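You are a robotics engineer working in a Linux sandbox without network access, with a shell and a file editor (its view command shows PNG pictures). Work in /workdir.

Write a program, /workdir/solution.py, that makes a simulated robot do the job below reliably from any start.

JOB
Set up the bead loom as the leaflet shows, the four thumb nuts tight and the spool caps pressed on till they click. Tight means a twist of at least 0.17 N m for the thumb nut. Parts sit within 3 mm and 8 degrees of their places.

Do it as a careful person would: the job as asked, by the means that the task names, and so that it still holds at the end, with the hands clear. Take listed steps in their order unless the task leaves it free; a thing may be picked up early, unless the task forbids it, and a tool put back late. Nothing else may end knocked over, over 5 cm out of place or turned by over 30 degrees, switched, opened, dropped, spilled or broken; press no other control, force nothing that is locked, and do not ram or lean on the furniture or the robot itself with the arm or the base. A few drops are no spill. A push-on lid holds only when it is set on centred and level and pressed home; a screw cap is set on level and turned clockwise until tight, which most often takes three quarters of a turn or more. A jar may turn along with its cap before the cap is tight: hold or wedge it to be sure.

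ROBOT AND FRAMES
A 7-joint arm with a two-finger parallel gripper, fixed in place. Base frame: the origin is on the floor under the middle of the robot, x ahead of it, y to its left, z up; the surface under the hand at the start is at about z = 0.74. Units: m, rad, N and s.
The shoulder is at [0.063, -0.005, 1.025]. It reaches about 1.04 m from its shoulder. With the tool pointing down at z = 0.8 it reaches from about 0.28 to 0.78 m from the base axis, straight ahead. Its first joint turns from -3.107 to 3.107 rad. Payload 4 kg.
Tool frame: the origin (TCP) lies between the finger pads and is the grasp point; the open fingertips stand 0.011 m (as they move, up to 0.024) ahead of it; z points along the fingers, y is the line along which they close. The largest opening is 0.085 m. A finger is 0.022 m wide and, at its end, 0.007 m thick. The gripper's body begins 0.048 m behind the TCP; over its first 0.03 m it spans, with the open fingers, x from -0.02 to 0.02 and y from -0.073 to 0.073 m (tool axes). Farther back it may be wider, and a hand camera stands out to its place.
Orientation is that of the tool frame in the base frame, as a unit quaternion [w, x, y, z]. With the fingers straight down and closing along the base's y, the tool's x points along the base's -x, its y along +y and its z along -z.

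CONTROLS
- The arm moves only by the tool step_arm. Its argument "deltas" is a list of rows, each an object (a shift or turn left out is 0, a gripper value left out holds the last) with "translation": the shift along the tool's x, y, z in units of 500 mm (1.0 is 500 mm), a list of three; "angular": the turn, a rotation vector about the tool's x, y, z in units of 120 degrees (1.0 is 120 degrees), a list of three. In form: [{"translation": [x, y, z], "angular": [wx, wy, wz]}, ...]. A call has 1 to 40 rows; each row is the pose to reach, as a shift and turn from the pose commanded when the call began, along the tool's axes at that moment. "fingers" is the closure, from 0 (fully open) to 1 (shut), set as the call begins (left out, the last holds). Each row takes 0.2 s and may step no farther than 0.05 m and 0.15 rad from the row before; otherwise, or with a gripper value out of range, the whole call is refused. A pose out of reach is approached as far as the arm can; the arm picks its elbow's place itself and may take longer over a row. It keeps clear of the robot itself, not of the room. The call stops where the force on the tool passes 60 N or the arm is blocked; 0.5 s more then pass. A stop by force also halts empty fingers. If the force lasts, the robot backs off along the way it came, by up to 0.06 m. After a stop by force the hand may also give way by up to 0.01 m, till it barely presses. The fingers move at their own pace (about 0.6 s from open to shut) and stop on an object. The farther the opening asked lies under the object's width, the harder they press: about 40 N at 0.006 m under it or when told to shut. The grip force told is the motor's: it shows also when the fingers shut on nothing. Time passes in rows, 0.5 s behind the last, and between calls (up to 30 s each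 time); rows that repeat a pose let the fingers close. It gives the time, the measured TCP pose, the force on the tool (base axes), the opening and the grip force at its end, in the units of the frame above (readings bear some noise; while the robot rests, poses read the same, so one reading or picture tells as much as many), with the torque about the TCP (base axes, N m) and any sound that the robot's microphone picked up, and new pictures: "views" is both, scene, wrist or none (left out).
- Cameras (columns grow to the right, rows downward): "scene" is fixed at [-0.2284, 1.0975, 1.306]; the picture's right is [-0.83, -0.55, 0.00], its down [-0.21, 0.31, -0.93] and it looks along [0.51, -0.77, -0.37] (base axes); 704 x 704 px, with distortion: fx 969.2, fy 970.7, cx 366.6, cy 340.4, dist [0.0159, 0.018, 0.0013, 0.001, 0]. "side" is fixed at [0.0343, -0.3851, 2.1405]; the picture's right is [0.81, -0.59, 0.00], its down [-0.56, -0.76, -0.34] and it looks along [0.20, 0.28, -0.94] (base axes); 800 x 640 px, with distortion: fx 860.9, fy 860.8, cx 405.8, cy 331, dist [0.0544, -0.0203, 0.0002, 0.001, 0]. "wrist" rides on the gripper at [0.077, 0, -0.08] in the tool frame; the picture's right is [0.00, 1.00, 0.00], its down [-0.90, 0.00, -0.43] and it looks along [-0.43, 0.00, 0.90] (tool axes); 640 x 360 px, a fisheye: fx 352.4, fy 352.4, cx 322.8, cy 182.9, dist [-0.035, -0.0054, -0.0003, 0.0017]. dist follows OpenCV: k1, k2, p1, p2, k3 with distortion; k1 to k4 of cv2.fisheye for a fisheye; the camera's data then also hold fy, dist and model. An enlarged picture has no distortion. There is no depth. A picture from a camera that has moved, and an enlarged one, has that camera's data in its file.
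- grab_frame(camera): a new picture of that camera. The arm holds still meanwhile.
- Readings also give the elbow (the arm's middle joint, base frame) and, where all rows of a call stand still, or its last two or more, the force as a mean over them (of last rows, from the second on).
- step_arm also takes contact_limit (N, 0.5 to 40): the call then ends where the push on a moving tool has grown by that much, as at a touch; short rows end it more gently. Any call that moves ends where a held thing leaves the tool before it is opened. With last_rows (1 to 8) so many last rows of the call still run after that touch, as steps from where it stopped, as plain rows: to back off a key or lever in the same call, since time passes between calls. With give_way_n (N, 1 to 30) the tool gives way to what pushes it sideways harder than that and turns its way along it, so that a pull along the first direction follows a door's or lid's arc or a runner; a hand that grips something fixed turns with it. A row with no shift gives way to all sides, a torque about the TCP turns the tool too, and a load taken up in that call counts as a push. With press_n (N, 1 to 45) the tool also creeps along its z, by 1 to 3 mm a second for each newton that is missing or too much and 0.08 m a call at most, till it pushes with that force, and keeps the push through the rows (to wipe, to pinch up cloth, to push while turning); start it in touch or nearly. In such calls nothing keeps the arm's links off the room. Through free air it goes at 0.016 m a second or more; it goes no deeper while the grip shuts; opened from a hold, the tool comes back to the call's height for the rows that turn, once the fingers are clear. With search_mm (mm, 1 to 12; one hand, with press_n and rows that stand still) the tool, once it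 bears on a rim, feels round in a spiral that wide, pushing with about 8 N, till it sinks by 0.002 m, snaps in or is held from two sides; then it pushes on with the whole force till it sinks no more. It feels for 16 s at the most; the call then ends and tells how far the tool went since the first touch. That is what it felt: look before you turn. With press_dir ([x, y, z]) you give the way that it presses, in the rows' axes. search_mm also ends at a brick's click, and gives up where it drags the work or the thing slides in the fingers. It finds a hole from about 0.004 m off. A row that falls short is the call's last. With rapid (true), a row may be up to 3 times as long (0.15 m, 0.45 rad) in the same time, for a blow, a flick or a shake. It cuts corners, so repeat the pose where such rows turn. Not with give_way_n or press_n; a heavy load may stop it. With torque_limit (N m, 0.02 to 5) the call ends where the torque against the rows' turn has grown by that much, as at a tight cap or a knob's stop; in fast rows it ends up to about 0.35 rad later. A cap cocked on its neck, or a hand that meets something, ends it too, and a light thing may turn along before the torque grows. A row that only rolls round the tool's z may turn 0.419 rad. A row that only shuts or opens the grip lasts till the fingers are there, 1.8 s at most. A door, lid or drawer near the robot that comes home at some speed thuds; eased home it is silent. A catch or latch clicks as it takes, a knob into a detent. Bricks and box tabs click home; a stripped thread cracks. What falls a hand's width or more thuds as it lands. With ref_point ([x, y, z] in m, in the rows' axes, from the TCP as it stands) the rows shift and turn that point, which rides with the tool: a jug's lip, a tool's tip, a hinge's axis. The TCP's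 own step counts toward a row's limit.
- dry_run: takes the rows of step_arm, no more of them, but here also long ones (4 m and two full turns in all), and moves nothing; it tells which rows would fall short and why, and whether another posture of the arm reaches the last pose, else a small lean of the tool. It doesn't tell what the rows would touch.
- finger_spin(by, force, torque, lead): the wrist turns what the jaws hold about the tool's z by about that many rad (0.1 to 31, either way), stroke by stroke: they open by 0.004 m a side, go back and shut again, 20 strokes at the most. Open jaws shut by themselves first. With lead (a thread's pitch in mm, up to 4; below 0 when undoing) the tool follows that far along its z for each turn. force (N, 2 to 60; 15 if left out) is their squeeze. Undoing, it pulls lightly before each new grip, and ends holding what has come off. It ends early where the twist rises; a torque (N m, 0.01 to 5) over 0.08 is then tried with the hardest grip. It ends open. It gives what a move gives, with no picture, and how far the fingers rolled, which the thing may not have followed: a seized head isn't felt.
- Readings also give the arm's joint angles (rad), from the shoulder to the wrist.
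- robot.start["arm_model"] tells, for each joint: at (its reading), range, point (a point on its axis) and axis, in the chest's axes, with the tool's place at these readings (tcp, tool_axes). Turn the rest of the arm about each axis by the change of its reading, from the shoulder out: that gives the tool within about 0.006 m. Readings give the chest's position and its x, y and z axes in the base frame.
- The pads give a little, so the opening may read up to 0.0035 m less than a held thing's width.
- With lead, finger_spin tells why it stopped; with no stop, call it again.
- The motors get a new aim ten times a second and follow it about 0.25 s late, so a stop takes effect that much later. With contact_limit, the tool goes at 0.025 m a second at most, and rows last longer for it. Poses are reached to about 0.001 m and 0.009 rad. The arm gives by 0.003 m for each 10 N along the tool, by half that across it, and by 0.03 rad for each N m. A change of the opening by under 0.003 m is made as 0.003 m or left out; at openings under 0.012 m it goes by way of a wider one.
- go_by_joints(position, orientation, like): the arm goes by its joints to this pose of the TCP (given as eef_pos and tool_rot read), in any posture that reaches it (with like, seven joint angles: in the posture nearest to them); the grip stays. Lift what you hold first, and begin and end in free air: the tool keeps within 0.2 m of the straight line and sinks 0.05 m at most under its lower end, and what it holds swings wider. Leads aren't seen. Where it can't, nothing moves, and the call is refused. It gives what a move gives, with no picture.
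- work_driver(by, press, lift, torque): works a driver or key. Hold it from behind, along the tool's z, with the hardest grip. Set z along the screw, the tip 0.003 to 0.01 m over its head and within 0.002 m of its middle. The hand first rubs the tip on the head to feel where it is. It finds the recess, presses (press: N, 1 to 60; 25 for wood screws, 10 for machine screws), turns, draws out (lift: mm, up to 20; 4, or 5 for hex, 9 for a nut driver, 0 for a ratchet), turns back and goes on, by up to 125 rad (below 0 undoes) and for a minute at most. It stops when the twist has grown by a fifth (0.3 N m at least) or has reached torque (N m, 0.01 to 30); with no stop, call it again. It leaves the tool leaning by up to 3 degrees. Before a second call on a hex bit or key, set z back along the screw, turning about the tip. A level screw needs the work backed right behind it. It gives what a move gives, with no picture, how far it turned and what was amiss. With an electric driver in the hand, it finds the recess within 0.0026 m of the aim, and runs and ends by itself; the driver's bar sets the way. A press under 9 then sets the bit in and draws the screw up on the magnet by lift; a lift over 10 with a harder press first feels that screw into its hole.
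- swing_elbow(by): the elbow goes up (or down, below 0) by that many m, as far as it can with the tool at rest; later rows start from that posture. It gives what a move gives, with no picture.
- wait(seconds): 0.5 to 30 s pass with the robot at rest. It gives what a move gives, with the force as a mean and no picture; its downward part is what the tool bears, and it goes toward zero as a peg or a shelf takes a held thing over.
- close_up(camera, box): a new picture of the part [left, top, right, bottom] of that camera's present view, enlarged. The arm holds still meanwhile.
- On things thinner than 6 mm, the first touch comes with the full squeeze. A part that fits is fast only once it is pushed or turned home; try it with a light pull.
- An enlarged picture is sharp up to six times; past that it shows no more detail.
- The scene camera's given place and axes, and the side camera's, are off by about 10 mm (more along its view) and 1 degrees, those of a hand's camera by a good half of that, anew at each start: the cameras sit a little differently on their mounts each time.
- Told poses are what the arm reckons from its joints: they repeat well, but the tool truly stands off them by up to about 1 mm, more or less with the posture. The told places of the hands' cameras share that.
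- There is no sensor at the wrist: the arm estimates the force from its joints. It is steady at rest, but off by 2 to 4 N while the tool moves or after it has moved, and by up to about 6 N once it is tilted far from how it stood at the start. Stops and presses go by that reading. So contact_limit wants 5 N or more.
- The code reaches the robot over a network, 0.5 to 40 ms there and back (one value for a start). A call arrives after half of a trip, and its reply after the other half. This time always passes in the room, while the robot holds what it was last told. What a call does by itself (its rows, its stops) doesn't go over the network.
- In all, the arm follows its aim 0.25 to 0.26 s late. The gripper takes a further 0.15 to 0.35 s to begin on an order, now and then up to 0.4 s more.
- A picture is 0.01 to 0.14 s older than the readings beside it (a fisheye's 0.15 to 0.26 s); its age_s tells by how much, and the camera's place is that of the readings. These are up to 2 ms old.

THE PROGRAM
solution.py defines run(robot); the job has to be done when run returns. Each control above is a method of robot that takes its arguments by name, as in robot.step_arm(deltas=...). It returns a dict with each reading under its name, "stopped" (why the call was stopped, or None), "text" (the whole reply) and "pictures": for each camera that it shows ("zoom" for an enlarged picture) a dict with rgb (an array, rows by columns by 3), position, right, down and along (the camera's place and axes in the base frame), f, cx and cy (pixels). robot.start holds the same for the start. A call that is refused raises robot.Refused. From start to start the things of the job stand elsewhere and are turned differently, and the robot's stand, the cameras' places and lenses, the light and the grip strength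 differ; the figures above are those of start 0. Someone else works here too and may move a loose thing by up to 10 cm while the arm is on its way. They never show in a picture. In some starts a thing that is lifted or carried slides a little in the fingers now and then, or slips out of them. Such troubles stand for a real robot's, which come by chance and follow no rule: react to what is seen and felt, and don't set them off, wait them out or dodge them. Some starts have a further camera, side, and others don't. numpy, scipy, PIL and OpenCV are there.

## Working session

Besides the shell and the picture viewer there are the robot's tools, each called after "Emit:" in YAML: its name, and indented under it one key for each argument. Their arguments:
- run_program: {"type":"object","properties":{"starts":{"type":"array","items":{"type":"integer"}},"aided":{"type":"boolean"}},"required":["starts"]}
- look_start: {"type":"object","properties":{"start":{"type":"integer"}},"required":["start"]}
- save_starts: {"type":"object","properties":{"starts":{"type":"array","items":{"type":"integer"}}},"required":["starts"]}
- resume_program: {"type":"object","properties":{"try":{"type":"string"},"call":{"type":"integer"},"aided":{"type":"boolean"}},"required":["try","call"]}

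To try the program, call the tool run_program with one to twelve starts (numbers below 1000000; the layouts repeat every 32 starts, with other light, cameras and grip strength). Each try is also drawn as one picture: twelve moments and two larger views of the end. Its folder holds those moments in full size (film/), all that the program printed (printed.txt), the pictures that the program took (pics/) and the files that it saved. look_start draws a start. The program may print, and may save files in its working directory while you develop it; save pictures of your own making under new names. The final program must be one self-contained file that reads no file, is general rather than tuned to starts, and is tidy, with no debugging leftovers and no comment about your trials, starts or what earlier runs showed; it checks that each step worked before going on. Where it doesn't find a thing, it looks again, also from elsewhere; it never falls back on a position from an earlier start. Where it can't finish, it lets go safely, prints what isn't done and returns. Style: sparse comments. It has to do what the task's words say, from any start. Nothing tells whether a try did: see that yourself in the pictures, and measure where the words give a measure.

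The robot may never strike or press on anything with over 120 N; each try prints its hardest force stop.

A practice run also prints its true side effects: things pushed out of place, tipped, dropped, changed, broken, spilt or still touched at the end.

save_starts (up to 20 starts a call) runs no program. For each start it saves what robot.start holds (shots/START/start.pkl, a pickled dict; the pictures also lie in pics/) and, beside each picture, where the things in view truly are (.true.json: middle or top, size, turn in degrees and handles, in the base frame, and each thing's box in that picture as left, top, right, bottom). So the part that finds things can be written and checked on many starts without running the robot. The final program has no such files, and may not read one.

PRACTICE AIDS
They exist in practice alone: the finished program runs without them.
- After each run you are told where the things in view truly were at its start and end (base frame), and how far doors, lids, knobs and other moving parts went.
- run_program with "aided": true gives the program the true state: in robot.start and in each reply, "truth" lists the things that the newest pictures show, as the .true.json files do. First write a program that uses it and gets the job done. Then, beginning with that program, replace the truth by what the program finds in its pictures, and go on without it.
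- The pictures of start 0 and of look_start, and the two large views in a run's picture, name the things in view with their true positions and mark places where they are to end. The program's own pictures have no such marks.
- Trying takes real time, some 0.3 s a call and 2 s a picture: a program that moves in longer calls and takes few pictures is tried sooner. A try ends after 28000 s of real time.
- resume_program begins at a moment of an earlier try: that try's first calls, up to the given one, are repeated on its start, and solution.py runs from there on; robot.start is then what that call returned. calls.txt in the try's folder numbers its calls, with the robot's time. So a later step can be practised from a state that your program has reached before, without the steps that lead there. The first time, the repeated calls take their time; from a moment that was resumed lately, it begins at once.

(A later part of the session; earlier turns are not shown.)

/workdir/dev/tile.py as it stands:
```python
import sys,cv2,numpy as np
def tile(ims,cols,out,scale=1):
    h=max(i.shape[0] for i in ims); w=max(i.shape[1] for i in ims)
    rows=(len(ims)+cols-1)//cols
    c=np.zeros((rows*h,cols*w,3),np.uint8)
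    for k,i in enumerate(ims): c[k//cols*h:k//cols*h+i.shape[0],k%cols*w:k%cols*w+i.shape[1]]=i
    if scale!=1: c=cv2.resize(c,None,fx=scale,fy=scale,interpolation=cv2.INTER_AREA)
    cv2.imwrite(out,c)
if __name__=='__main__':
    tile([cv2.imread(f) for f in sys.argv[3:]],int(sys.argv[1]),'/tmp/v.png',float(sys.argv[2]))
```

```bash
cd /workdir && cat src/30_view.py src/35_scene.py | head -400
```

```text
# ---------------------------------------------------------------- pictures and fitting

PIXEL_SHIFT = -0.5
EDGE_LOGS = np.log(np.arange(256, dtype=np.float32) + 20)
EDGE_CHANNELS = np.array([[0.33, 0.9, -0.4], [0.34, -0.9, -0.4], [0.33, 0.0, 0.8]], np.float32)
EDGE_FLOOR = 0.02


def told_camera(picture):
    rot = np.array([picture['right'], picture['down'], picture['along']], float).T
    return frame(picture['position'], Rotation.from_matrix(rot).as_matrix())


class View:
    """An enlarged picture of the hand camera. The rig holds the camera's correction, shared by all views."""

    def __init__(self, picture, rig):
        self.rig = rig
        self.told = told_camera(picture)
        self.f = picture['f']
        self.centre = np.array([picture['cx'], picture['cy']])
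        self.rgb = picture['rgb']
        self.size = np.array(self.rgb.shape[1::-1])
        self.hand, self.load = None, []
        self.bins = self.ground = None

    @property
    def pose(self):
        return self.told @ self.rig.fix

    @property
    def tool(self):
        return self.pose @ inv(self.rig.eye)

    def project(self, points):
        local = apply(inv(self.pose), points)
        return self.f * local[..., :2] / np.maximum(local[..., 2:], 1e-4) + self.centre + PIXEL_SHIFT

    def inside(self, pixels, margin=0):
        off = np.abs(pixels - (self.size - 1) / 2) - (self.size - 1) / 2 + margin
        return (off[..., 0] <= 0) & (off[..., 1] <= 0)

    def plane(self, grid, z):
        """The homography from a grid's (column, row) at that height to pixels."""
        lens = np.array([[self.f, 0, self.centre[0] + PIXEL_SHIFT], [0, self.f, self.centre[1] + PIXEL_SHIFT], [0, 0, 1]])
        return lens @ inv(self.pose)[:3] @ np.array([[0, CELL, grid[0]], [CELL, 0, grid[1]], [0, 0, z], [0, 0, 1]])

    def features(self, pixels, blur):
        """Blurred lightness and hue at the pixels."""
        box = np.array(cv2.boundingRect(pixels.reshape(-1, 2).astype(np.float32)))
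        low = np.clip(box[:2] - 3 * blur, 0, self.size - 2).astype(int)
        high = np.clip(box[:2] + box[2:] + 3 * blur + 1, low + 2, self.size).astype(int)
        logs = cv2.LUT(self.rgb[low[1]:high[1], low[0]:high[0]], EDGE_LOGS)
        return sample(cv2.GaussianBlur(logs, (0, 0), blur), pixels - low) @ EDGE_CHANNELS

    def cover(self, shape, pose, ground, grow=0.0):
        for hull in shape.hulls:
            points = apply(pose, hull + grow * np.sign(hull - hull.mean(0)))
            points = points[apply(inv(self.pose), points)[:, 2] > 4 * MM]
            if len(points) > 2:
                cv2.fillConvexPoly(self.ground, cv2.convexHull(self.project(points).round().astype(np.int32)), ground)

    def hidden(self, points, others):
        eye = self.pose[:3, 3]
        hidden, sights = np.zeros(len(points), bool), unit(points[::4] - eye)
        carried = [(shape, self.tool @ pose) for shape, pose in [(self.hand, np.eye(4))] + self.load]
        for shape, pose in list(others) + carried:
            if (norm(np.cross(sights, pose[:3, 3] - eye)) < shape.radius + MM).any():
                back = inv(pose)
                hidden |= shape.hides(apply(back, eye), apply(back, points), 0.8 * MM)
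        return hidden


def sample(image, pixels):
    pixels = np.asarray(pixels, np.float32)
    flat = pixels.reshape(-1, 2)
    width = 1024
    padded = np.zeros(((len(flat) // width + 1) * width, 2), np.float32)
    padded[:len(flat)] = flat
    values = cv2.remap(image, padded.reshape(-1, width, 2), None, cv2.INTER_LINEAR, borderMode=cv2.BORDER_REPLICATE)
    return values.reshape(len(padded), -1)[:len(flat)].reshape(pixels.shape[:-1] + image.shape[2:])


def match_edges(view, shape, pose, reach, others=()):
    """For each edge sample in sight, how far off (m) the picture's nearest clear edge lies."""
    camera = view.pose
    local, tangents, weights, numbers = shape.outline(apply(inv(pose), camera[:3, 3]))
    points = apply(pose, local)
    pixels = view.project(points)
    keep = np.flatnonzero(view.inside(pixels, 4))
    keep = keep[~view.hidden(points[keep], others)]
    if len(keep) < 6:
        return None
    points, pixels = points[keep], pixels[keep]
    along = view.project(points + 1e-4 * tangents[keep] @ pose[:3, :3].T) - pixels
    seen = apply(inv(camera), points)
    scale = view.f / seen[:, 2]
    weights = weights[keep] * np.minimum(1, 1.3 * norm(along) / (1e-4 * scale))
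    along = unit(along)
    normals = along[:, ::-1] * [1, -1]
    reach_px = max(reach * np.median(scale), 1.2)
    pitch = max(0.7, reach_px / 5)
    least = 1.0 if view.f < 1500 else 1.5
    blur = min((b for b in (1.0, 1.5, 2.5, 4.0, 7.0) if b >= least), key=lambda b: abs(b - 0.8 * pitch))
    steps = np.arange(-11, 12) * pitch
    probe = pixels[:, None] + steps[None, :, None] * normals[:, None]
    left, right = view.features(np.array([probe + s * 1.2 * blur * along[:, None] for s in (-1, 1)]), blur)
    values = left + right
    slope = norm(values[:, 2:] - values[:, :-2]) * blur / (4 * pitch)
    slope = np.maximum(slope - 0.3 * norm(left - right)[:, 1:-1], 0)
    middle = slope[:, 1:-1]
    peaks = (middle >= slope[:, :-2]) & (middle > slope[:, 2:])
    clear = middle ** 2 / (middle ** 2 + EDGE_FLOOR ** 2)
    merit = peaks * clear * middle ** 0.3 * np.exp(-0.5 * (steps[2:-2] / reach_px) ** 2)
    best, rows = merit.argmax(1), np.arange(len(keep))
    a, b, c = (slope[rows, best + k] for k in range(3))
    offsets = steps[best + 2] + pitch * np.clip(0.5 * (a - c) / np.minimum(a - 2 * b + c, -1e-9), -1, 1)
    pull = np.c_[normals, -(normals * seen[:, :2]).sum(1) / seen[:, 2]]
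    return dict(points=points, seen=seen, pull=pull, offsets=offsets / scale, weights=weights, numbers=numbers[keep],
                clear=(peaks * clear)[rows, best], pixel=1 / np.median(scale), pixels=pixels, normals=normals)


def pose_rows(match, view, pose):
    pull = match['pull'] @ view.pose[:3, :3].T
    return np.c_[pull, np.cross(match['points'] - pose[:3, 3], pull)]


def trust(match, reach):
    width = max(0.5 * reach, 0.6 * match['pixel'])
    fits = 1 / (1 + (match['offsets'] / width) ** 2) ** 2
    return match['weights'] * match['clear'] * fits / (3 * width) ** 2


def looseness(shift, rot, axes=np.eye(3)):
    """Weights of a prior, from its spreads along and about the given axes."""
    weights = np.zeros((6, 6))
    weights[:3, :3] = axes @ np.diag(1 / np.broadcast_to(shift, 3) ** 2) @ axes.T
    weights[3:, 3:] = axes @ np.diag(1 / np.broadcast_to(rot, 3) ** 2) @ axes.T
    return weights


def fit(shape, pose, views, reaches, prior, others=(), anchor=None):
    """Moves the pose till the shape's edges lie on those of the pictures."""
    anchor = pose if anchor is None else anchor
    for reach in reaches:
        normal, pushed = prior.copy(), prior @ twist_between(pose, anchor)
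        for view in views:
            match = match_edges(view, shape, pose, reach * MM, others)
            if match is not None:
                rows = pose_rows(match, view, pose)
                weighted = rows.T * trust(match, reach * MM)
                normal += weighted @ rows
                pushed += weighted @ match['offsets']
        pose = nudged(pose, np.linalg.solve(normal, pushed))
    return pose


def edge_support(shape, pose, views, others=(), within=0.35 * MM):
    """The share of the edges in sight that the pictures bear out, and their length."""
    found = total = 0.0
    for view in views:
        match = match_edges(view, shape, pose, 1.5 * within, others)
        if match is not None:
            width = max(within, 0.9 * match['pixel'])
            found += (match['weights'] * match['clear'] * np.exp(-0.5 * (match['offsets'] / width) ** 2)).sum()
            total += match['weights'].sum()
    return found / max(total, 1e-9), total * shape.step * MM


def calibrate(shape, pose, views, reaches, prior):
    """Fits the pose of a large thing and the camera's correction together."""
    rig, anchor = views[0].rig, pose
    for reach in reaches:
        normal = np.zeros((12, 12))
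        normal[:6, :6], normal[6:, 6:] = prior, looseness(8 * MM, 0.8 * DEG)
        pushed = normal @ np.r_[twist_between(pose, anchor), twist_between(rig.fix, np.eye(4))]
        for view in views:
            match = match_edges(view, shape, pose, reach * MM)
            if match is None:
                continue
            camera_rows = -np.c_[match['pull'], np.cross(match['seen'], match['pull'])]
            rows = np.c_[pose_rows(match, view, pose), camera_rows]
            weighted = rows.T * trust(match, reach * MM)
            own, push = weighted @ rows, weighted @ match['offsets']
            # Each view may be off a little by itself, as the arm's own reckoning is.
            gain = own[:, 6:] @ np.linalg.inv(own[6:, 6:] + looseness(0.25 * MM, 0.0005))
            normal += own - gain @ own[6:]
            pushed += push - gain @ push[6:]
        step = np.linalg.solve(normal, pushed)
        pose, rig.fix = nudged(pose, step[:6]), rig.fix @ frame(step[6:9], turn(step[9:]))
    return pose


# ---------------------------------------------------------------- finding the things

TABLE = 0.74
CELL, CORNER, CELLS = 2 * MM, np.array([0.1, -0.8]), (500, 800)
BIN_LOW, BIN_STEP, BIN_COUNT = np.array([-2.3, -1.2, -0.8]), np.array([0.1, 0.02, 0.03]), (33, 115, 76)
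UNSEEN, PLAIN, RIM, BED = range(4)


def evidence_table():
    """For each ground and colour bin: how much the bin speaks for each colour against that ground (-1 to 1)."""
    bins = np.indices(BIN_COUNT).reshape(3, -1).T * BIN_STEP + BIN_LOW
    fits = np.zeros((len(bins), len(COLOURS)), np.float32)
    for k, modes in enumerate(TINTS.values()):
        for mode in modes:
            fits[:, k] = np.maximum(fits[:, k], np.exp(-0.5 * norm((bins - mode[:3]) / mode[3:]) ** 2))
    table = np.zeros((4, *fits.shape), np.float32)
    for ground, colour in ((PLAIN, 'plain'), (RIM, 'walnut'), (BED, 'wood')):
        behind = np.maximum(fits[:, 0], fits[:, COLOURS.index(colour)])
        table[ground, :, :-1] = np.log((fits[:, :-1] + 0.03) / (behind[:, None] + 0.05)) / 3
        table[ground, :, 0] = 2 * behind ** 0.25 - 1
    return table


def tones(rgb):
    logs = np.log(rgb.astype(np.float32) + 12)
    return logs @ np.array([[1 / 3, 1, 0], [1 / 3, -1, 1], [1 / 3, 0, -1]], np.float32)


def commonest_tone(views):
    pixels = np.vstack([tones(cv2.resize(view.rgb, (64, 64), interpolation=cv2.INTER_AREA)).reshape(-1, 3) for view in views])
    pixels = pixels[pixels[:, 0] > np.median(pixels[:, 0]) - 0.5]
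    counts, *ticks = np.histogram2d(pixels[:, 1], pixels[:, 2], 160, [[-0.4, 0.4]] * 2)
    peak = np.unravel_index(ndimage.gaussian_filter(counts, 2).argmax(), counts.shape)
    hue = np.array([ticks[0][peak[0]], ticks[1][peak[1]]])
    return np.median(pixels[norm(pixels[:, 1:] - hue) < 0.02], 0).astype(np.float32)


def cells_of(points):
    cells = np.rint((points[..., :2] - CORNER) / CELL).astype(np.intp)
    return np.clip(cells[..., 0], 0, CELLS[0] - 1), np.clip(cells[..., 1], 0, CELLS[1] - 1)


def stamp(image, points, value):
    """Raises the map to the value within the points' outline."""
    corners = cv2.convexHull(np.rint((points[:, 1::-1] - CORNER[::-1]) / CELL * 16).astype(np.int32))
    mask = cv2.fillConvexPoly(np.zeros(CELLS, np.uint8), corners, 1, cv2.LINE_8, 4) > 0
    image[mask] = np.maximum(image[mask], value[mask] if np.ndim(value) else value)


def overhead(views, z, image_of):
    """The mean over the views of something in their pixels, as a map at that height."""
    sums = np.zeros((*CELLS, 2), np.float32)
    for view in views:
        seen = (view.ground > 0).astype(np.float32)
        sums += cv2.warpPerspective(cv2.merge([image_of(view) * seen, seen]), view.plane(CORNER, TABLE + z * MM),
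                                    CELLS[::-1], flags=cv2.INTER_LINEAR | cv2.WARP_INVERSE_MAP)
    return sums[..., 0] / np.maximum(sums[..., 1], 1)


def search_map(image, boxes, yaws):
    """For each cell, the best match of a pattern of weighted boxes (mm) over the yaws, and that yaw."""
    half = int(np.hypot(np.abs(boxes)[:, :2].max(), np.abs(boxes)[:, 2:4].max()) * MM / CELL) + 1
    offsets = (np.indices((2 * half + 1,) * 2).T.swapaxes(0, 1) - half) * CELL / MM
    best, best_yaw = np.full(CELLS, -np.inf, np.float32), np.zeros(CELLS)
    for yaw in yaws:
        x, y = np.moveaxis(offsets @ turn(EZ * yaw)[:2, :2], -1, 0)
        pattern = np.zeros(x.shape, np.float32)
        for x0, x1, y0, y1, weight in boxes:
            pattern[(x >= x0) & (x <= x1) & (y >= y0) & (y <= y1)] = weight
        match = cv2.filter2D(image, -1, pattern / pattern.clip(0).sum(), borderType=cv2.BORDER_CONSTANT)
        best_yaw[match > best] = yaw
        best = np.maximum(best, match)
    return best, best_yaw


def peaks(match, yaws, count, apart, least):
    found, match = [], match.copy()
    while len(found) < count and match.max() > least:
        row, column = np.unravel_index(match.argmax(), CELLS)
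        found.append((frame([*(CORNER + CELL * np.array([row, column])), TABLE], turn(EZ * yaws[row, column])), match.max()))
        cv2.circle(match, (int(column), int(row)), int(apart / CELL), -9.0, -1)
    return found


def about(x, y):
    return -x / 2, x / 2, -y / 2, y / 2


class Kind:
    """A sort of part: how its colour shows in maps (height, length, width), the attitudes that it can rest in,
    and the turns (in half turns) that keep its rough outline."""

    def __init__(self, name, shape, count, colour, prints, attitudes, flips=()):
        self.name, self.shape, self.count, self.prints = name, shape, count, prints
        self.colour = COLOURS.index(colour)
        self.attitudes = [turn(np.array([x, y, 0]) * DEG) for x, y in attitudes]
        self.flips = [np.eye(4)] + [frame(rot=turn(flip * np.pi)) for flip in flips]
        self.turned = not shape.boxes


UP, OVER, FLAT, ASIDE = (0, 0), (180, 0), (90, 0), (0, 90)
CHEEK = Kind('cheek', cheek_shape(), 4, 'walnut', [(40, 52, 18), (14, 60, 52)], [UP, FLAT, ASIDE], [EX, EY, EZ])
ROLLER = Kind('roller', roller_shape(), 2, 'wood', [(16, 80, 22)], [ASIDE])
BRIDGE = Kind('bridge', bridge_shape(), 2, 'wood', [(14, 122, 18)], [UP, FLAT], [EX])
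NUT = Kind('thumb nut', nut_shape(), 4, 'brass', [(15, 22, 22)], [UP, OVER, (0, 64), (0, -64), ASIDE, (0, -90)])
BLACK_SPOOL = Kind('black spool', spool_shape('black'), 1, 'black', [(17, 26, 26)], [UP, ASIDE])
WHITE_SPOOL = Kind('white spool', spool_shape('pale'), 1, 'wood', [(37, 24, 24), (15, 36, 36)], [UP, ASIDE])
CAP = Kind('spool cap', cap_shape(), 2, 'yellow', [(13, 14, 14)], [UP, ASIDE], [EX * k / 4 for k in range(1, 8)])
TEAL_TIN = Kind('teal tin', tin_shape('teal'), 1, 'teal', [(26, 32, 32)], [UP, ASIDE], [EX])
RED_TIN = Kind('red tin', tin_shape('red'), 1, 'red', [(26, 32, 32)], [UP, ASIDE], [EX])
LARGE_KINDS, SMALL_KINDS = [CHEEK, ROLLER, BRIDGE, TEAL_TIN, RED_TIN], [NUT, BLACK_SPOOL, WHITE_SPOOL, CAP]
KINDS = LARGE_KINDS + SMALL_KINDS
BED_SHAPE, LEAFLET_SHAPE = bed_shape(), leaflet_shape()
ON_TABLE = looseness([0.03, 0.03, 1.5 * MM], [0.003, 0.003, 0.2])


class Thing:
    def __init__(self, kind, pose):
        self.kind, self.shape, self.pose = kind, kind.shape, pose
        self.merit = self.colours = self.support = 0.0

    @property
    def place(self):
        return self.pose[:3, 3]


class Held(Thing):
    """A part between the fingers; its pose is in the tool frame."""

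    def __init__(self, kind, pose, width):
        super().__init__(kind, pose)
        self.width = width


class Scene:
    """Where everything is: the table's front edge, the bed, the mats, the leaflet, the loose and the fitted parts."""

    def __init__(self, views):
        self.evidence, self.random = evidence_table(), np.random.default_rng(1)
        self.tone = commonest_tone(views)
        self.grounds = np.full(CELLS, PLAIN, np.uint8)
        self.floor, self.cloth, self.clutter = np.zeros((3, *CELLS), np.float32)
        self.bed = self.leaflet = None
        self.front, self.mats, self.loose, self.fitted = 0.0, [], [], []

    @property
    def things(self):
        return self.loose + [Thing(kind, self.bed @ pose) for kind, pose in self.fitted]

    def solids(self, near=None, without=None):
        things = [thing for thing in self.things if thing is not without and (near is None or norm(thing.place - near) < 0.2)]
        return [(thing.shape, thing.pose) for thing in things] + [(BED_SHAPE, self.bed)] * (self.bed is not None)

    def on_bed(self, place):
        return bool((np.abs(apply(inv(self.bed), place)) < BED_SHAPE.high + 5 * MM)[:2].all())

    def read(self, views, explained=()):
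        """Sorts each view's pixels into colour bins and marks the ground that lies behind them."""
        for view in views:
            if view.bins is None:
                rgb = cv2.GaussianBlur(view.rgb, (0, 0), 0.8)
                tone = tones(rgb) - self.tone
                tone[rgb.min(-1) > 243] = (0.9, 0, 0)
                bins = np.rint((tone - BIN_LOW) / BIN_STEP).astype(np.int32)
                view.bins = np.ravel_multi_index(np.moveaxis(bins, -1, 0), BIN_COUNT, mode='clip').astype(np.int32)
            view.ground = cv2.warpPerspective(self.grounds, view.plane(CORNER, TABLE + 4 * MM), tuple(view.size), flags=cv2.INTER_NEAREST)
            if self.bed is not None:
                view.cover(BED_SHAPE, self.bed, BED, 2 * MM)
            if self.leaflet is not None:
                view.cover(LEAFLET_SHAPE, self.leaflet, UNSEEN)
            view.cover(view.hand, view.tool, UNSEEN, 2.5 * MM)
            for thing in explained:
                view.cover(thing.shape, thing.pose, UNSEEN, 1.0 * MM)

    def colour_map(self, views, z, colour):
        return overhead(views, z, lambda view: self.evidence[view.ground, view.bins, colour])

    def find_table(self, views):
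        self.grounds[:] = PLAIN
        self.read(views)
        plain = self.colour_map(views, 0, COLOURS.index('plain')) > 0.3
        row = 20 + int(np.argmax(np.convolve(plain[:, 150:-150].mean(1), np.repeat([1, -1], 10), 'same')[20:200]))
        gain = np.cumsum(plain[row + 4:row + 20].mean(0) - 0.5)
        first, last = np.argmin(gain[:CELLS[1] // 2]), CELLS[1] // 2 + np.argmax(gain[CELLS[1] // 2:])
        self.front = CORNER[0] + row * CELL
        self.grounds[:] = UNSEEN
        self.grounds[row + 1:, first + 3:last - 3] = PLAIN

    def find_bed(self, views):
        """The bed's rough pose, perhaps half a turn off."""
        self.bed = None
        self.read(views)
        wood = self.colour_map(views, BED_TOP, COLOURS.index('wood'))
        pattern = [(*about(370, 180), -1), (*about(340, 150), 1)]
        found = peaks(*search_map(wood, pattern, np.arange(0, np.pi, 4 * DEG)), 1, 0.1, 0.15)
        return found[0][0] if found else None

    def settle_bed(self, pose, views):
        """Calibrates the camera on the bed and tells its two long sides apart."""
        marks = apply(pose, BED_SHAPE.patches[:, :3])
        views = [view for view in views if view.inside(view.project(marks)).mean() > 0.15]
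        self.read(views)
        outlines = [copy.copy(view) for view in views]
        for view in outlines:
            wood = (self.evidence[PLAIN, view.bins, COLOURS.index('wood')] > 0.1).astype(np.uint8)
```

```bash
cd /workdir && sed -n 208,400p src/35_scene.py; cat dev/lib.py
```

```text
            view.rgb = cv2.merge([cv2.medianBlur(60 + 100 * wood, 9)] * 3)
        pose = calibrate(bed_board(6.0, 0.0).done(), pose, outlines, [30, 30, 20, 20, 14, 14, 10, 10, 7, 7, 5, 3], ON_TABLE)
        pose = calibrate(BED_SHAPE, pose, views, [3, 3, 2, 2, 1.5], ON_TABLE)
        pose = max((pose, pose @ frame(rot=turn(EZ * np.pi))), key=lambda p: edge_support(BED_SHAPE, p, views)[0])
        self.bed = calibrate(BED_SHAPE, frame([*pose[:2, 3], TABLE], pose[:3, :3]), views, [1.5, 1, 1, 0.6, 0.6, 0.4, 0.4], ON_TABLE)
        return edge_support(BED_SHAPE, self.bed, views)[0] > 0.45

    def follow_bed(self, poses, views, reaches):
        """Fits the bed, with what is on it, from each of the poses. True if the best fit convinces."""
        found = []
        for pose in poses:
            others = [(kind.shape, pose @ seat) for kind, seat in self.fitted] + [(thing.shape, thing.pose) for thing in self.loose]
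            pose = fit(BED_SHAPE, pose, views, reaches, looseness([8 * MM, 8 * MM, MM], [0.002, 0.002, 0.05]), others)
            found.append((edge_support(BED_SHAPE, pose, views, others)[0], pose))
        support, pose = max(found, key=lambda pair: pair[0])
        if support > 0.45:
            self.bed = pose
        return support > 0.45

    def find_leaflet(self, views):
        self.leaflet = None
        self.read(views)
        light = overhead(views, 2, lambda view: np.clip(tones(view.rgb)[..., 0] - self.tone[0], -0.2, 0.4))
        light[:int((self.front + 0.15 - CORNER[0]) / CELL)] = 0
        y = LEAFLET_WIDTH / 2
        pattern = [(-10, 10, -y - 14, y + 14, -0.85), (1, 10, -y, y, 1)]
        for pose, _ in peaks(*search_map(light, pattern, np.arange(-30, 31, 1.5) * DEG), 1, 0.1, 0.1):
            pose = pose @ frame(2 * MM * EZ, turn(EY * LEAFLET_LEAN))
            prior = looseness([0.02, 0.03, MM], [0.002, 0.05, 0.05], turn(EZ * np.arctan2(pose[1, 0], pose[0, 0])))
            self.leaflet = fit(LEAFLET_SHAPE, pose, views, [20, 20, 14, 10, 7, 4, 2, 1], prior)

    def find_mats(self, views):
        self.mats = []
        self.floor[:] = 0
        self.grounds[self.grounds == RIM] = PLAIN
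        self.read(views)
        rims = np.maximum(self.colour_map(views, 7, COLOURS.index('walnut')), -0.5) + 0.5
        for width in MAT_WIDTHS:
            pattern = [(*about(MAT_LENGTH + 1, width + 1), 1), (*about(MAT_LENGTH - 10, width - 10), 0)]
            shape = mat_shape(width)
            for pose, _ in peaks(*search_map(rims, pattern, np.arange(0, np.pi, 2 * DEG)), 2, 0.2, 0.3):
                pose = fit(shape, pose, views, [4, 3, 2, 1], ON_TABLE, [(BED_SHAPE, self.bed)])
                self.mats.append((edge_support(shape, pose, views)[0], shape, pose))
        self.mats.sort(key=lambda mat: -mat[0])
        self.mats = [(shape, pose) for k, (support, shape, pose) in enumerate(self.mats)
                     if support > 0.3 and all(norm(pose[:3, 3] - better[2][:3, 3]) > 0.15 for better in self.mats[:k])]
        for shape, pose in self.mats:
            stamp(self.floor, apply(pose, shape.hulls[0]), MAT_TOP * MM)
        inside = self.floor > 0
        rim = ndimage.binary_dilation(inside, iterations=2) & ~ndimage.binary_erosion(inside, iterations=5)
        self.grounds[rim & (self.grounds == PLAIN)] = RIM

    def find_clutter(self, views):
        """Heights for the cloth and for whatever else the models don't explain."""
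        self.read(views, self.things)
        cloth = ndimage.binary_opening(self.colour_map(views, 6, COLOURS.index('cloth')) > 0.1, iterations=2)
        self.cloth = np.minimum(0.5 * CELL * ndimage.distance_transform_edt(ndimage.binary_closing(cloth, iterations=3)), 35 * MM)
        odd = ndimage.binary_opening(self.colour_map(views, 10, 0) < -0.3, np.ones((2, 2))) & (self.cloth == 0)
        self.clutter = np.maximum(self.cloth, odd * (self.floor + 6 * MM))

    def bearing(self):
        """The heights that parts rest on."""
        heights = self.floor.copy()
        stamp(heights, apply(self.bed, BED_SHAPE.hulls[0]), BED_TOP * MM)
        return heights

    def colour_merit(self, patches, rots, places, views):
        """For many poses, the area (m^2) of the patches whose colours the pictures bear out."""
        points = patches[:, :3] @ rots.swapaxes(1, 2) + places[:, None]
        colours, merit = patches[:, 7].astype(int), np.zeros(len(rots))
        for view in views:
            facing = (unit(view.pose[:3, 3] - places)[:, None] @ rots)[:, 0] @ patches[:, 3:6].T
            which, patch = np.nonzero(facing > 0)
            pixels = view.project(points[which, patch])
            u, v = np.clip(pixels + 0.5, 0, view.size - 1).astype(np.intp).T
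            evidence = self.evidence[view.ground[v, u], view.bins[v, u], colours[patch]] * view.inside(pixels)
            merit += np.bincount(which, evidence * facing[which, patch] * patches[patch, 6], len(rots))
        return merit / len(views)

    def best_pose(self, shape, rots, places, views, bearing):
        if bearing is not None:
            rims = shape.rims @ rots.swapaxes(1, 2) + places[:, None] * [1, 1, 0]
            places[:, 2] = TABLE + (bearing[cells_of(rims)] - rims[..., 2]).max(1)
        merits = self.colour_merit(shape.patches, rots, places, views)
        return merits.max(), frame(places[merits.argmax()], rots[merits.argmax()])

    def guesses(self, kind, near, views):
        """For each attitude, the best pose by colour: level, and also leaning where the ground is uneven."""
        shape, bearing = kind.shape, self.bearing()
        shifts = np.array([(x, y, 0) for x in (-5, 0, 5) for y in (-5, 0, 5)]) * MM
        for attitude in kind.attitudes:
            yaws = [0] if kind.turned and abs(attitude[2, 2]) > 0.99 else np.arange(0, np.pi, 15 * DEG)
            rots = np.repeat([turn(EZ * yaw) @ attitude for yaw in yaws], len(shifts), 0)
            merit, pose = self.best_pose(shape, rots, near + np.tile(shifts, (len(yaws), 1)), views, bearing)
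            for lean in (0, min(14 * DEG, 5 * MM / shape.radius)):
                under = cells_of(apply(pose, shape.rims) + 0.6 * shifts[:, None])
                if merit < -0.1 * shape.radius ** 2 or (lean and not np.ptp(bearing[under] + self.cloth[under])):
                    break
                for scatter in (1.0, 1.0, 0.8, 0.6, 0.5, 0.4, 0.3, 0.2) if lean else (1.0, 0.6, 0.4):
                    noise = self.random.normal(size=(40, 6)) * scatter * (np.arange(40) > 0)[:, None]
                    rots = Rotation.from_rotvec(noise[:, 3:] * [lean, lean, 6 * DEG]).as_matrix() @ pose[:3, :3]
                    floor = None if lean and scatter < 0.7 else bearing
                    merit, pose = self.best_pose(shape, rots, pose[:3, 3] + noise[:, :3] * 2.5 * MM, views, floor)
                yield merit, pose, not lean

    def weighed(self, kind, pose, views, others):
        thing = Thing(kind, pose)
        thing.support, length = edge_support(kind.shape, pose, views, others)
        thing.colours = self.colour_merit(kind.shape.face, pose[None, :3, :3], pose[None, :3, 3], views)[0]
        thing.merit = thing.colours + 6 * MM * (thing.support - 0.4) * length / len(views)
        return thing

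    def refined(self, kind, pose, level, views, others):
        prior = looseness([4 * MM, 4 * MM, 0.5 * MM], [0.005, 0.005, 0.2]) if level else looseness(3 * MM, 0.2)
        rough = fit(kind.shape, pose, views, [3, 2.5, 2, 1.5], prior, others)
        for flip in kind.flips:
            yield self.weighed(kind, fit(kind.shape, rough @ flip, views, [1.5, 1, 0.7, 0.5], prior, others, pose @ flip), views, others)

    def recognise(self, kind, near, views, others, hint=None):
        """The thing of that kind that best explains the pictures near a place, or None."""
        views = views_of(near, views)
        if not views:
            return None
        guesses = list(self.guesses(kind, near, views))
        least = 0.6 * max([0.0] + [merit for merit, _, _ in guesses])
        starts = [(pose, level) for merit, pose, level in guesses if merit > least] + [(hint, False)] * (hint is not None)
        return best_of(thing for pose, level in starts for thing in self.refined(kind, pose, level, views, others))

    def confirm(self, kind, poses, views, others):
        """The thing of that kind that clearly lies at one of the poses, or None."""
        views = views_of(poses[0][:3, 3], views)
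        poses = [fit(kind.shape, pose, views, [2, 1.5, 1, 0.7, 0.5, 0.4], looseness(2 * MM, 0.05), others) for pose in poses]
        things = [self.weighed(kind, pose, views, others) for pose in poses if views]
        return best_of(thing for thing in things if thing.support > 0.55 and plausible(thing))

    def missing(self, kind):
        return kind.count - sum(thing.kind is kind for thing in self.things)

    def seeds(self, kind, views, count):
        for z, length, width in kind.prints:
            colours = overhead(views, z, lambda view: self.evidence[view.ground, view.bins, kind.colour].clip(0))
            pattern = [(*about(length + 12, width + 12), -0.4), (*about(length, width), 1)]
            matches = search_map(colours, pattern, np.arange(0, np.pi, np.pi if length == width else 12 * DEG))
            for seed, match in peaks(*matches, count, min(kind.shape.radius + 5 * MM, 35 * MM), max(0.02, 0.2 * matches[0].max())):
                yield seed[:3, 3] + min(z, 20) * MM * EZ

    def candidates(self, kind, views, without=None):
        for near in self.seeds(kind, views, self.missing(kind) + 1):
            thing = self.recognise(kind, near, views, self.solids(near, without))
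            if thing:
                yield thing

    def find_parts(self, views):
        """Takes the best explanations first, till each kind has its number."""
        for kinds in (LARGE_KINDS, LARGE_KINDS, SMALL_KINDS, SMALL_KINDS, KINDS):
            kinds = [kind for kind in kinds if self.missing(kind)]
            if kinds:
                self.read(views, self.things)
                candidates = [thing for kind in kinds for thing in self.candidates(kind, views)]
                for thing in sorted(candidates, key=lambda thing: -thing.merit):
                    if self.missing(thing.kind) and not any(overlap(thing, other) for other in self.things):
                        self.loose.append(thing)


def views_of(place, views, most=6):
    views = [view for view in views if view.inside(view.project(place), 8)]
    views = [view for view in views if not view.hidden(place[None], []).any()]
    return sorted(views, key=lambda view: norm(view.pose[:3, 3] - place) / view.f)[:most]


def plausible(thing):
    colours = thing.colours / thing.shape.radius ** 2
    return (thing.support > 0.4 and colours > 0.08) or (thing.support > 0.55 and colours > -0.1)


def best_of(things):
    thing = max(things, key=lambda thing: thing.merit, default=None)
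    return thing if thing and plausible(thing) else None


def overlap(a, b):
    if norm(a.place - b.place) > a.shape.radius + b.shape.radius:
        return False
    for one, other in ((a, b), (b, a)):
        inner = apply(inv(other.pose) @ one.pose, 0.8 * one.shape.patches[:, :3])
        if other.shape.holds(inner).mean() > 0.08:
            return True
    return False
import sys,glob,pickle,os
sys.path.insert(0,'/workdir/dev')
exec(compile(''.join(open(f).read() for f in sorted(glob.glob('/workdir/src/*.py'))),'src','exec'))
from tile import tile
def start(k): return pickle.load(open(f'/workdir/shots/{k}/start.pkl','rb'))
def draw(view,shape,pose,im=None,col=(0,255,0),others=(),reach=.5):
    im=view.rgb[...,::-1].copy() if im is None else im
    m=match_edges(view,shape,pose,reach*MM,others)
    if m is None: return im
    for p,n,c,o in zip(m['pixels'],m['normals'],m['clear'],m['offsets']):
        t=n[::-1]*[1,-1]*1.5
        good=c>.5 and abs(o)<max(.35*MM,m['pixel'])
        cv2.line(im,tuple(((p-t)*16).astype(int).tolist()),tuple(((p+t)*16).astype(int).tolist()),col if good else (0,0,255),1,cv2.LINE_AA,4)
    return im
class Rig:
    def __init__(s): s.fix=np.eye(4); s.mount=np.eye(4)
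    @property
    def eye(s): return s.mount@s.fix
def survey(k):
    f=sorted(glob.glob(f'/workdir/runs/*_start{k}/survey.pkl'))[-1]
    d=pickle.load(open(f,'rb')); rig=Rig(); views=[]
    for s in d['shots']:
        v=View(dict(s['pic'],rgb=cv2.imdecode(s['png'],1)),rig); v.tag=s['tag']; v.truth=s['truth']; v.hand=hand_shape(s['opening']); v.told_tool=s['tool']; views.append(v)
    m=np.mean([inv(v.told_tool)@v.told for v in views],0); u,_,w=np.linalg.svd(m[:3,:3]); rig.mount=frame(m[:3,3],u@w)
    return rig,views,d['start']
def ortho(views,z=.745,res=.001,x0=.15,x1=1.05,y0=-.7,y1=.7):
    X,Y=np.meshgrid(np.arange(x1,x0,-res),np.arange(y1,y0,-res),indexing='ij'); P=np.stack([X,Y,0*X+z],-1)
    best=np.full(X.shape,9.); out=np.zeros(X.shape+(3,),np.uint8)
    for v in views:
        px=v.project(P); ok=v.inside(px,2)
        ok[ok]=~v.hidden(P[ok],[])
        d=norm(P[...,:2]-v.pose[:2,3]); ok&=d<best; best[ok]=d[ok]; out[ok]=sample(v.rgb,px[ok])
    return out
def calibrated(k):
    rig,views,st=survey(k); rig.fix,P=pickle.load(open('/workdir/dev/cal.pkl','rb'))[k]
    return rig,views,st,P
def kind_of(n): return next(k for k in KINDS if all(w in n.split() for w in k.name.split()))
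def load_scene(k):
    rig,views,st=survey(k); d=pickle.load(open(f'/workdir/dev/scene{k}.pkl','rb')); rig.fix=d['fix']
    S=Scene(views[:2]); S.__dict__.update(d['scene']); S.mats=[(mat_shape(w),p) for w,p in d['mats']]
    S.loose=[Thing(kind_of(n),p) for n,p in d['loose']]
    return rig,views,st,S
def crops(views,place,things,r=.045,size=250,others=()):
    out=[]
    for v in views:
        c=v.project(place); h=r*v.f/apply(inv(v.pose),place)[2]; s=size/(2*h)
        im=cv2.warpAffine(v.rgb[...,::-1],np.array([[s,0,size/2-s*c[0]],[0,s,size/2-s*c[1]]]),(size,size),flags=cv2.INTER_CUBIC)
        for t in things:
            m=match_edges(v,t.shape,t.pose,.5*MM,others)
            if m is None: continue
            for p,cl,o in zip((m['pixels']-c)*s+size/2,m['clear'],m['offsets']):
                cv2.circle(im,tuple(p.round().astype(int).tolist()),0,(0,255,0) if cl>.5 and abs(o)<max(.35*MM,m['pixel']) else (0,0,255),-1)
        out.append(im)
    while len(out)<6: out.append(np.zeros((size,size,3),np.uint8))
    return np.hstack(out[:6])
```

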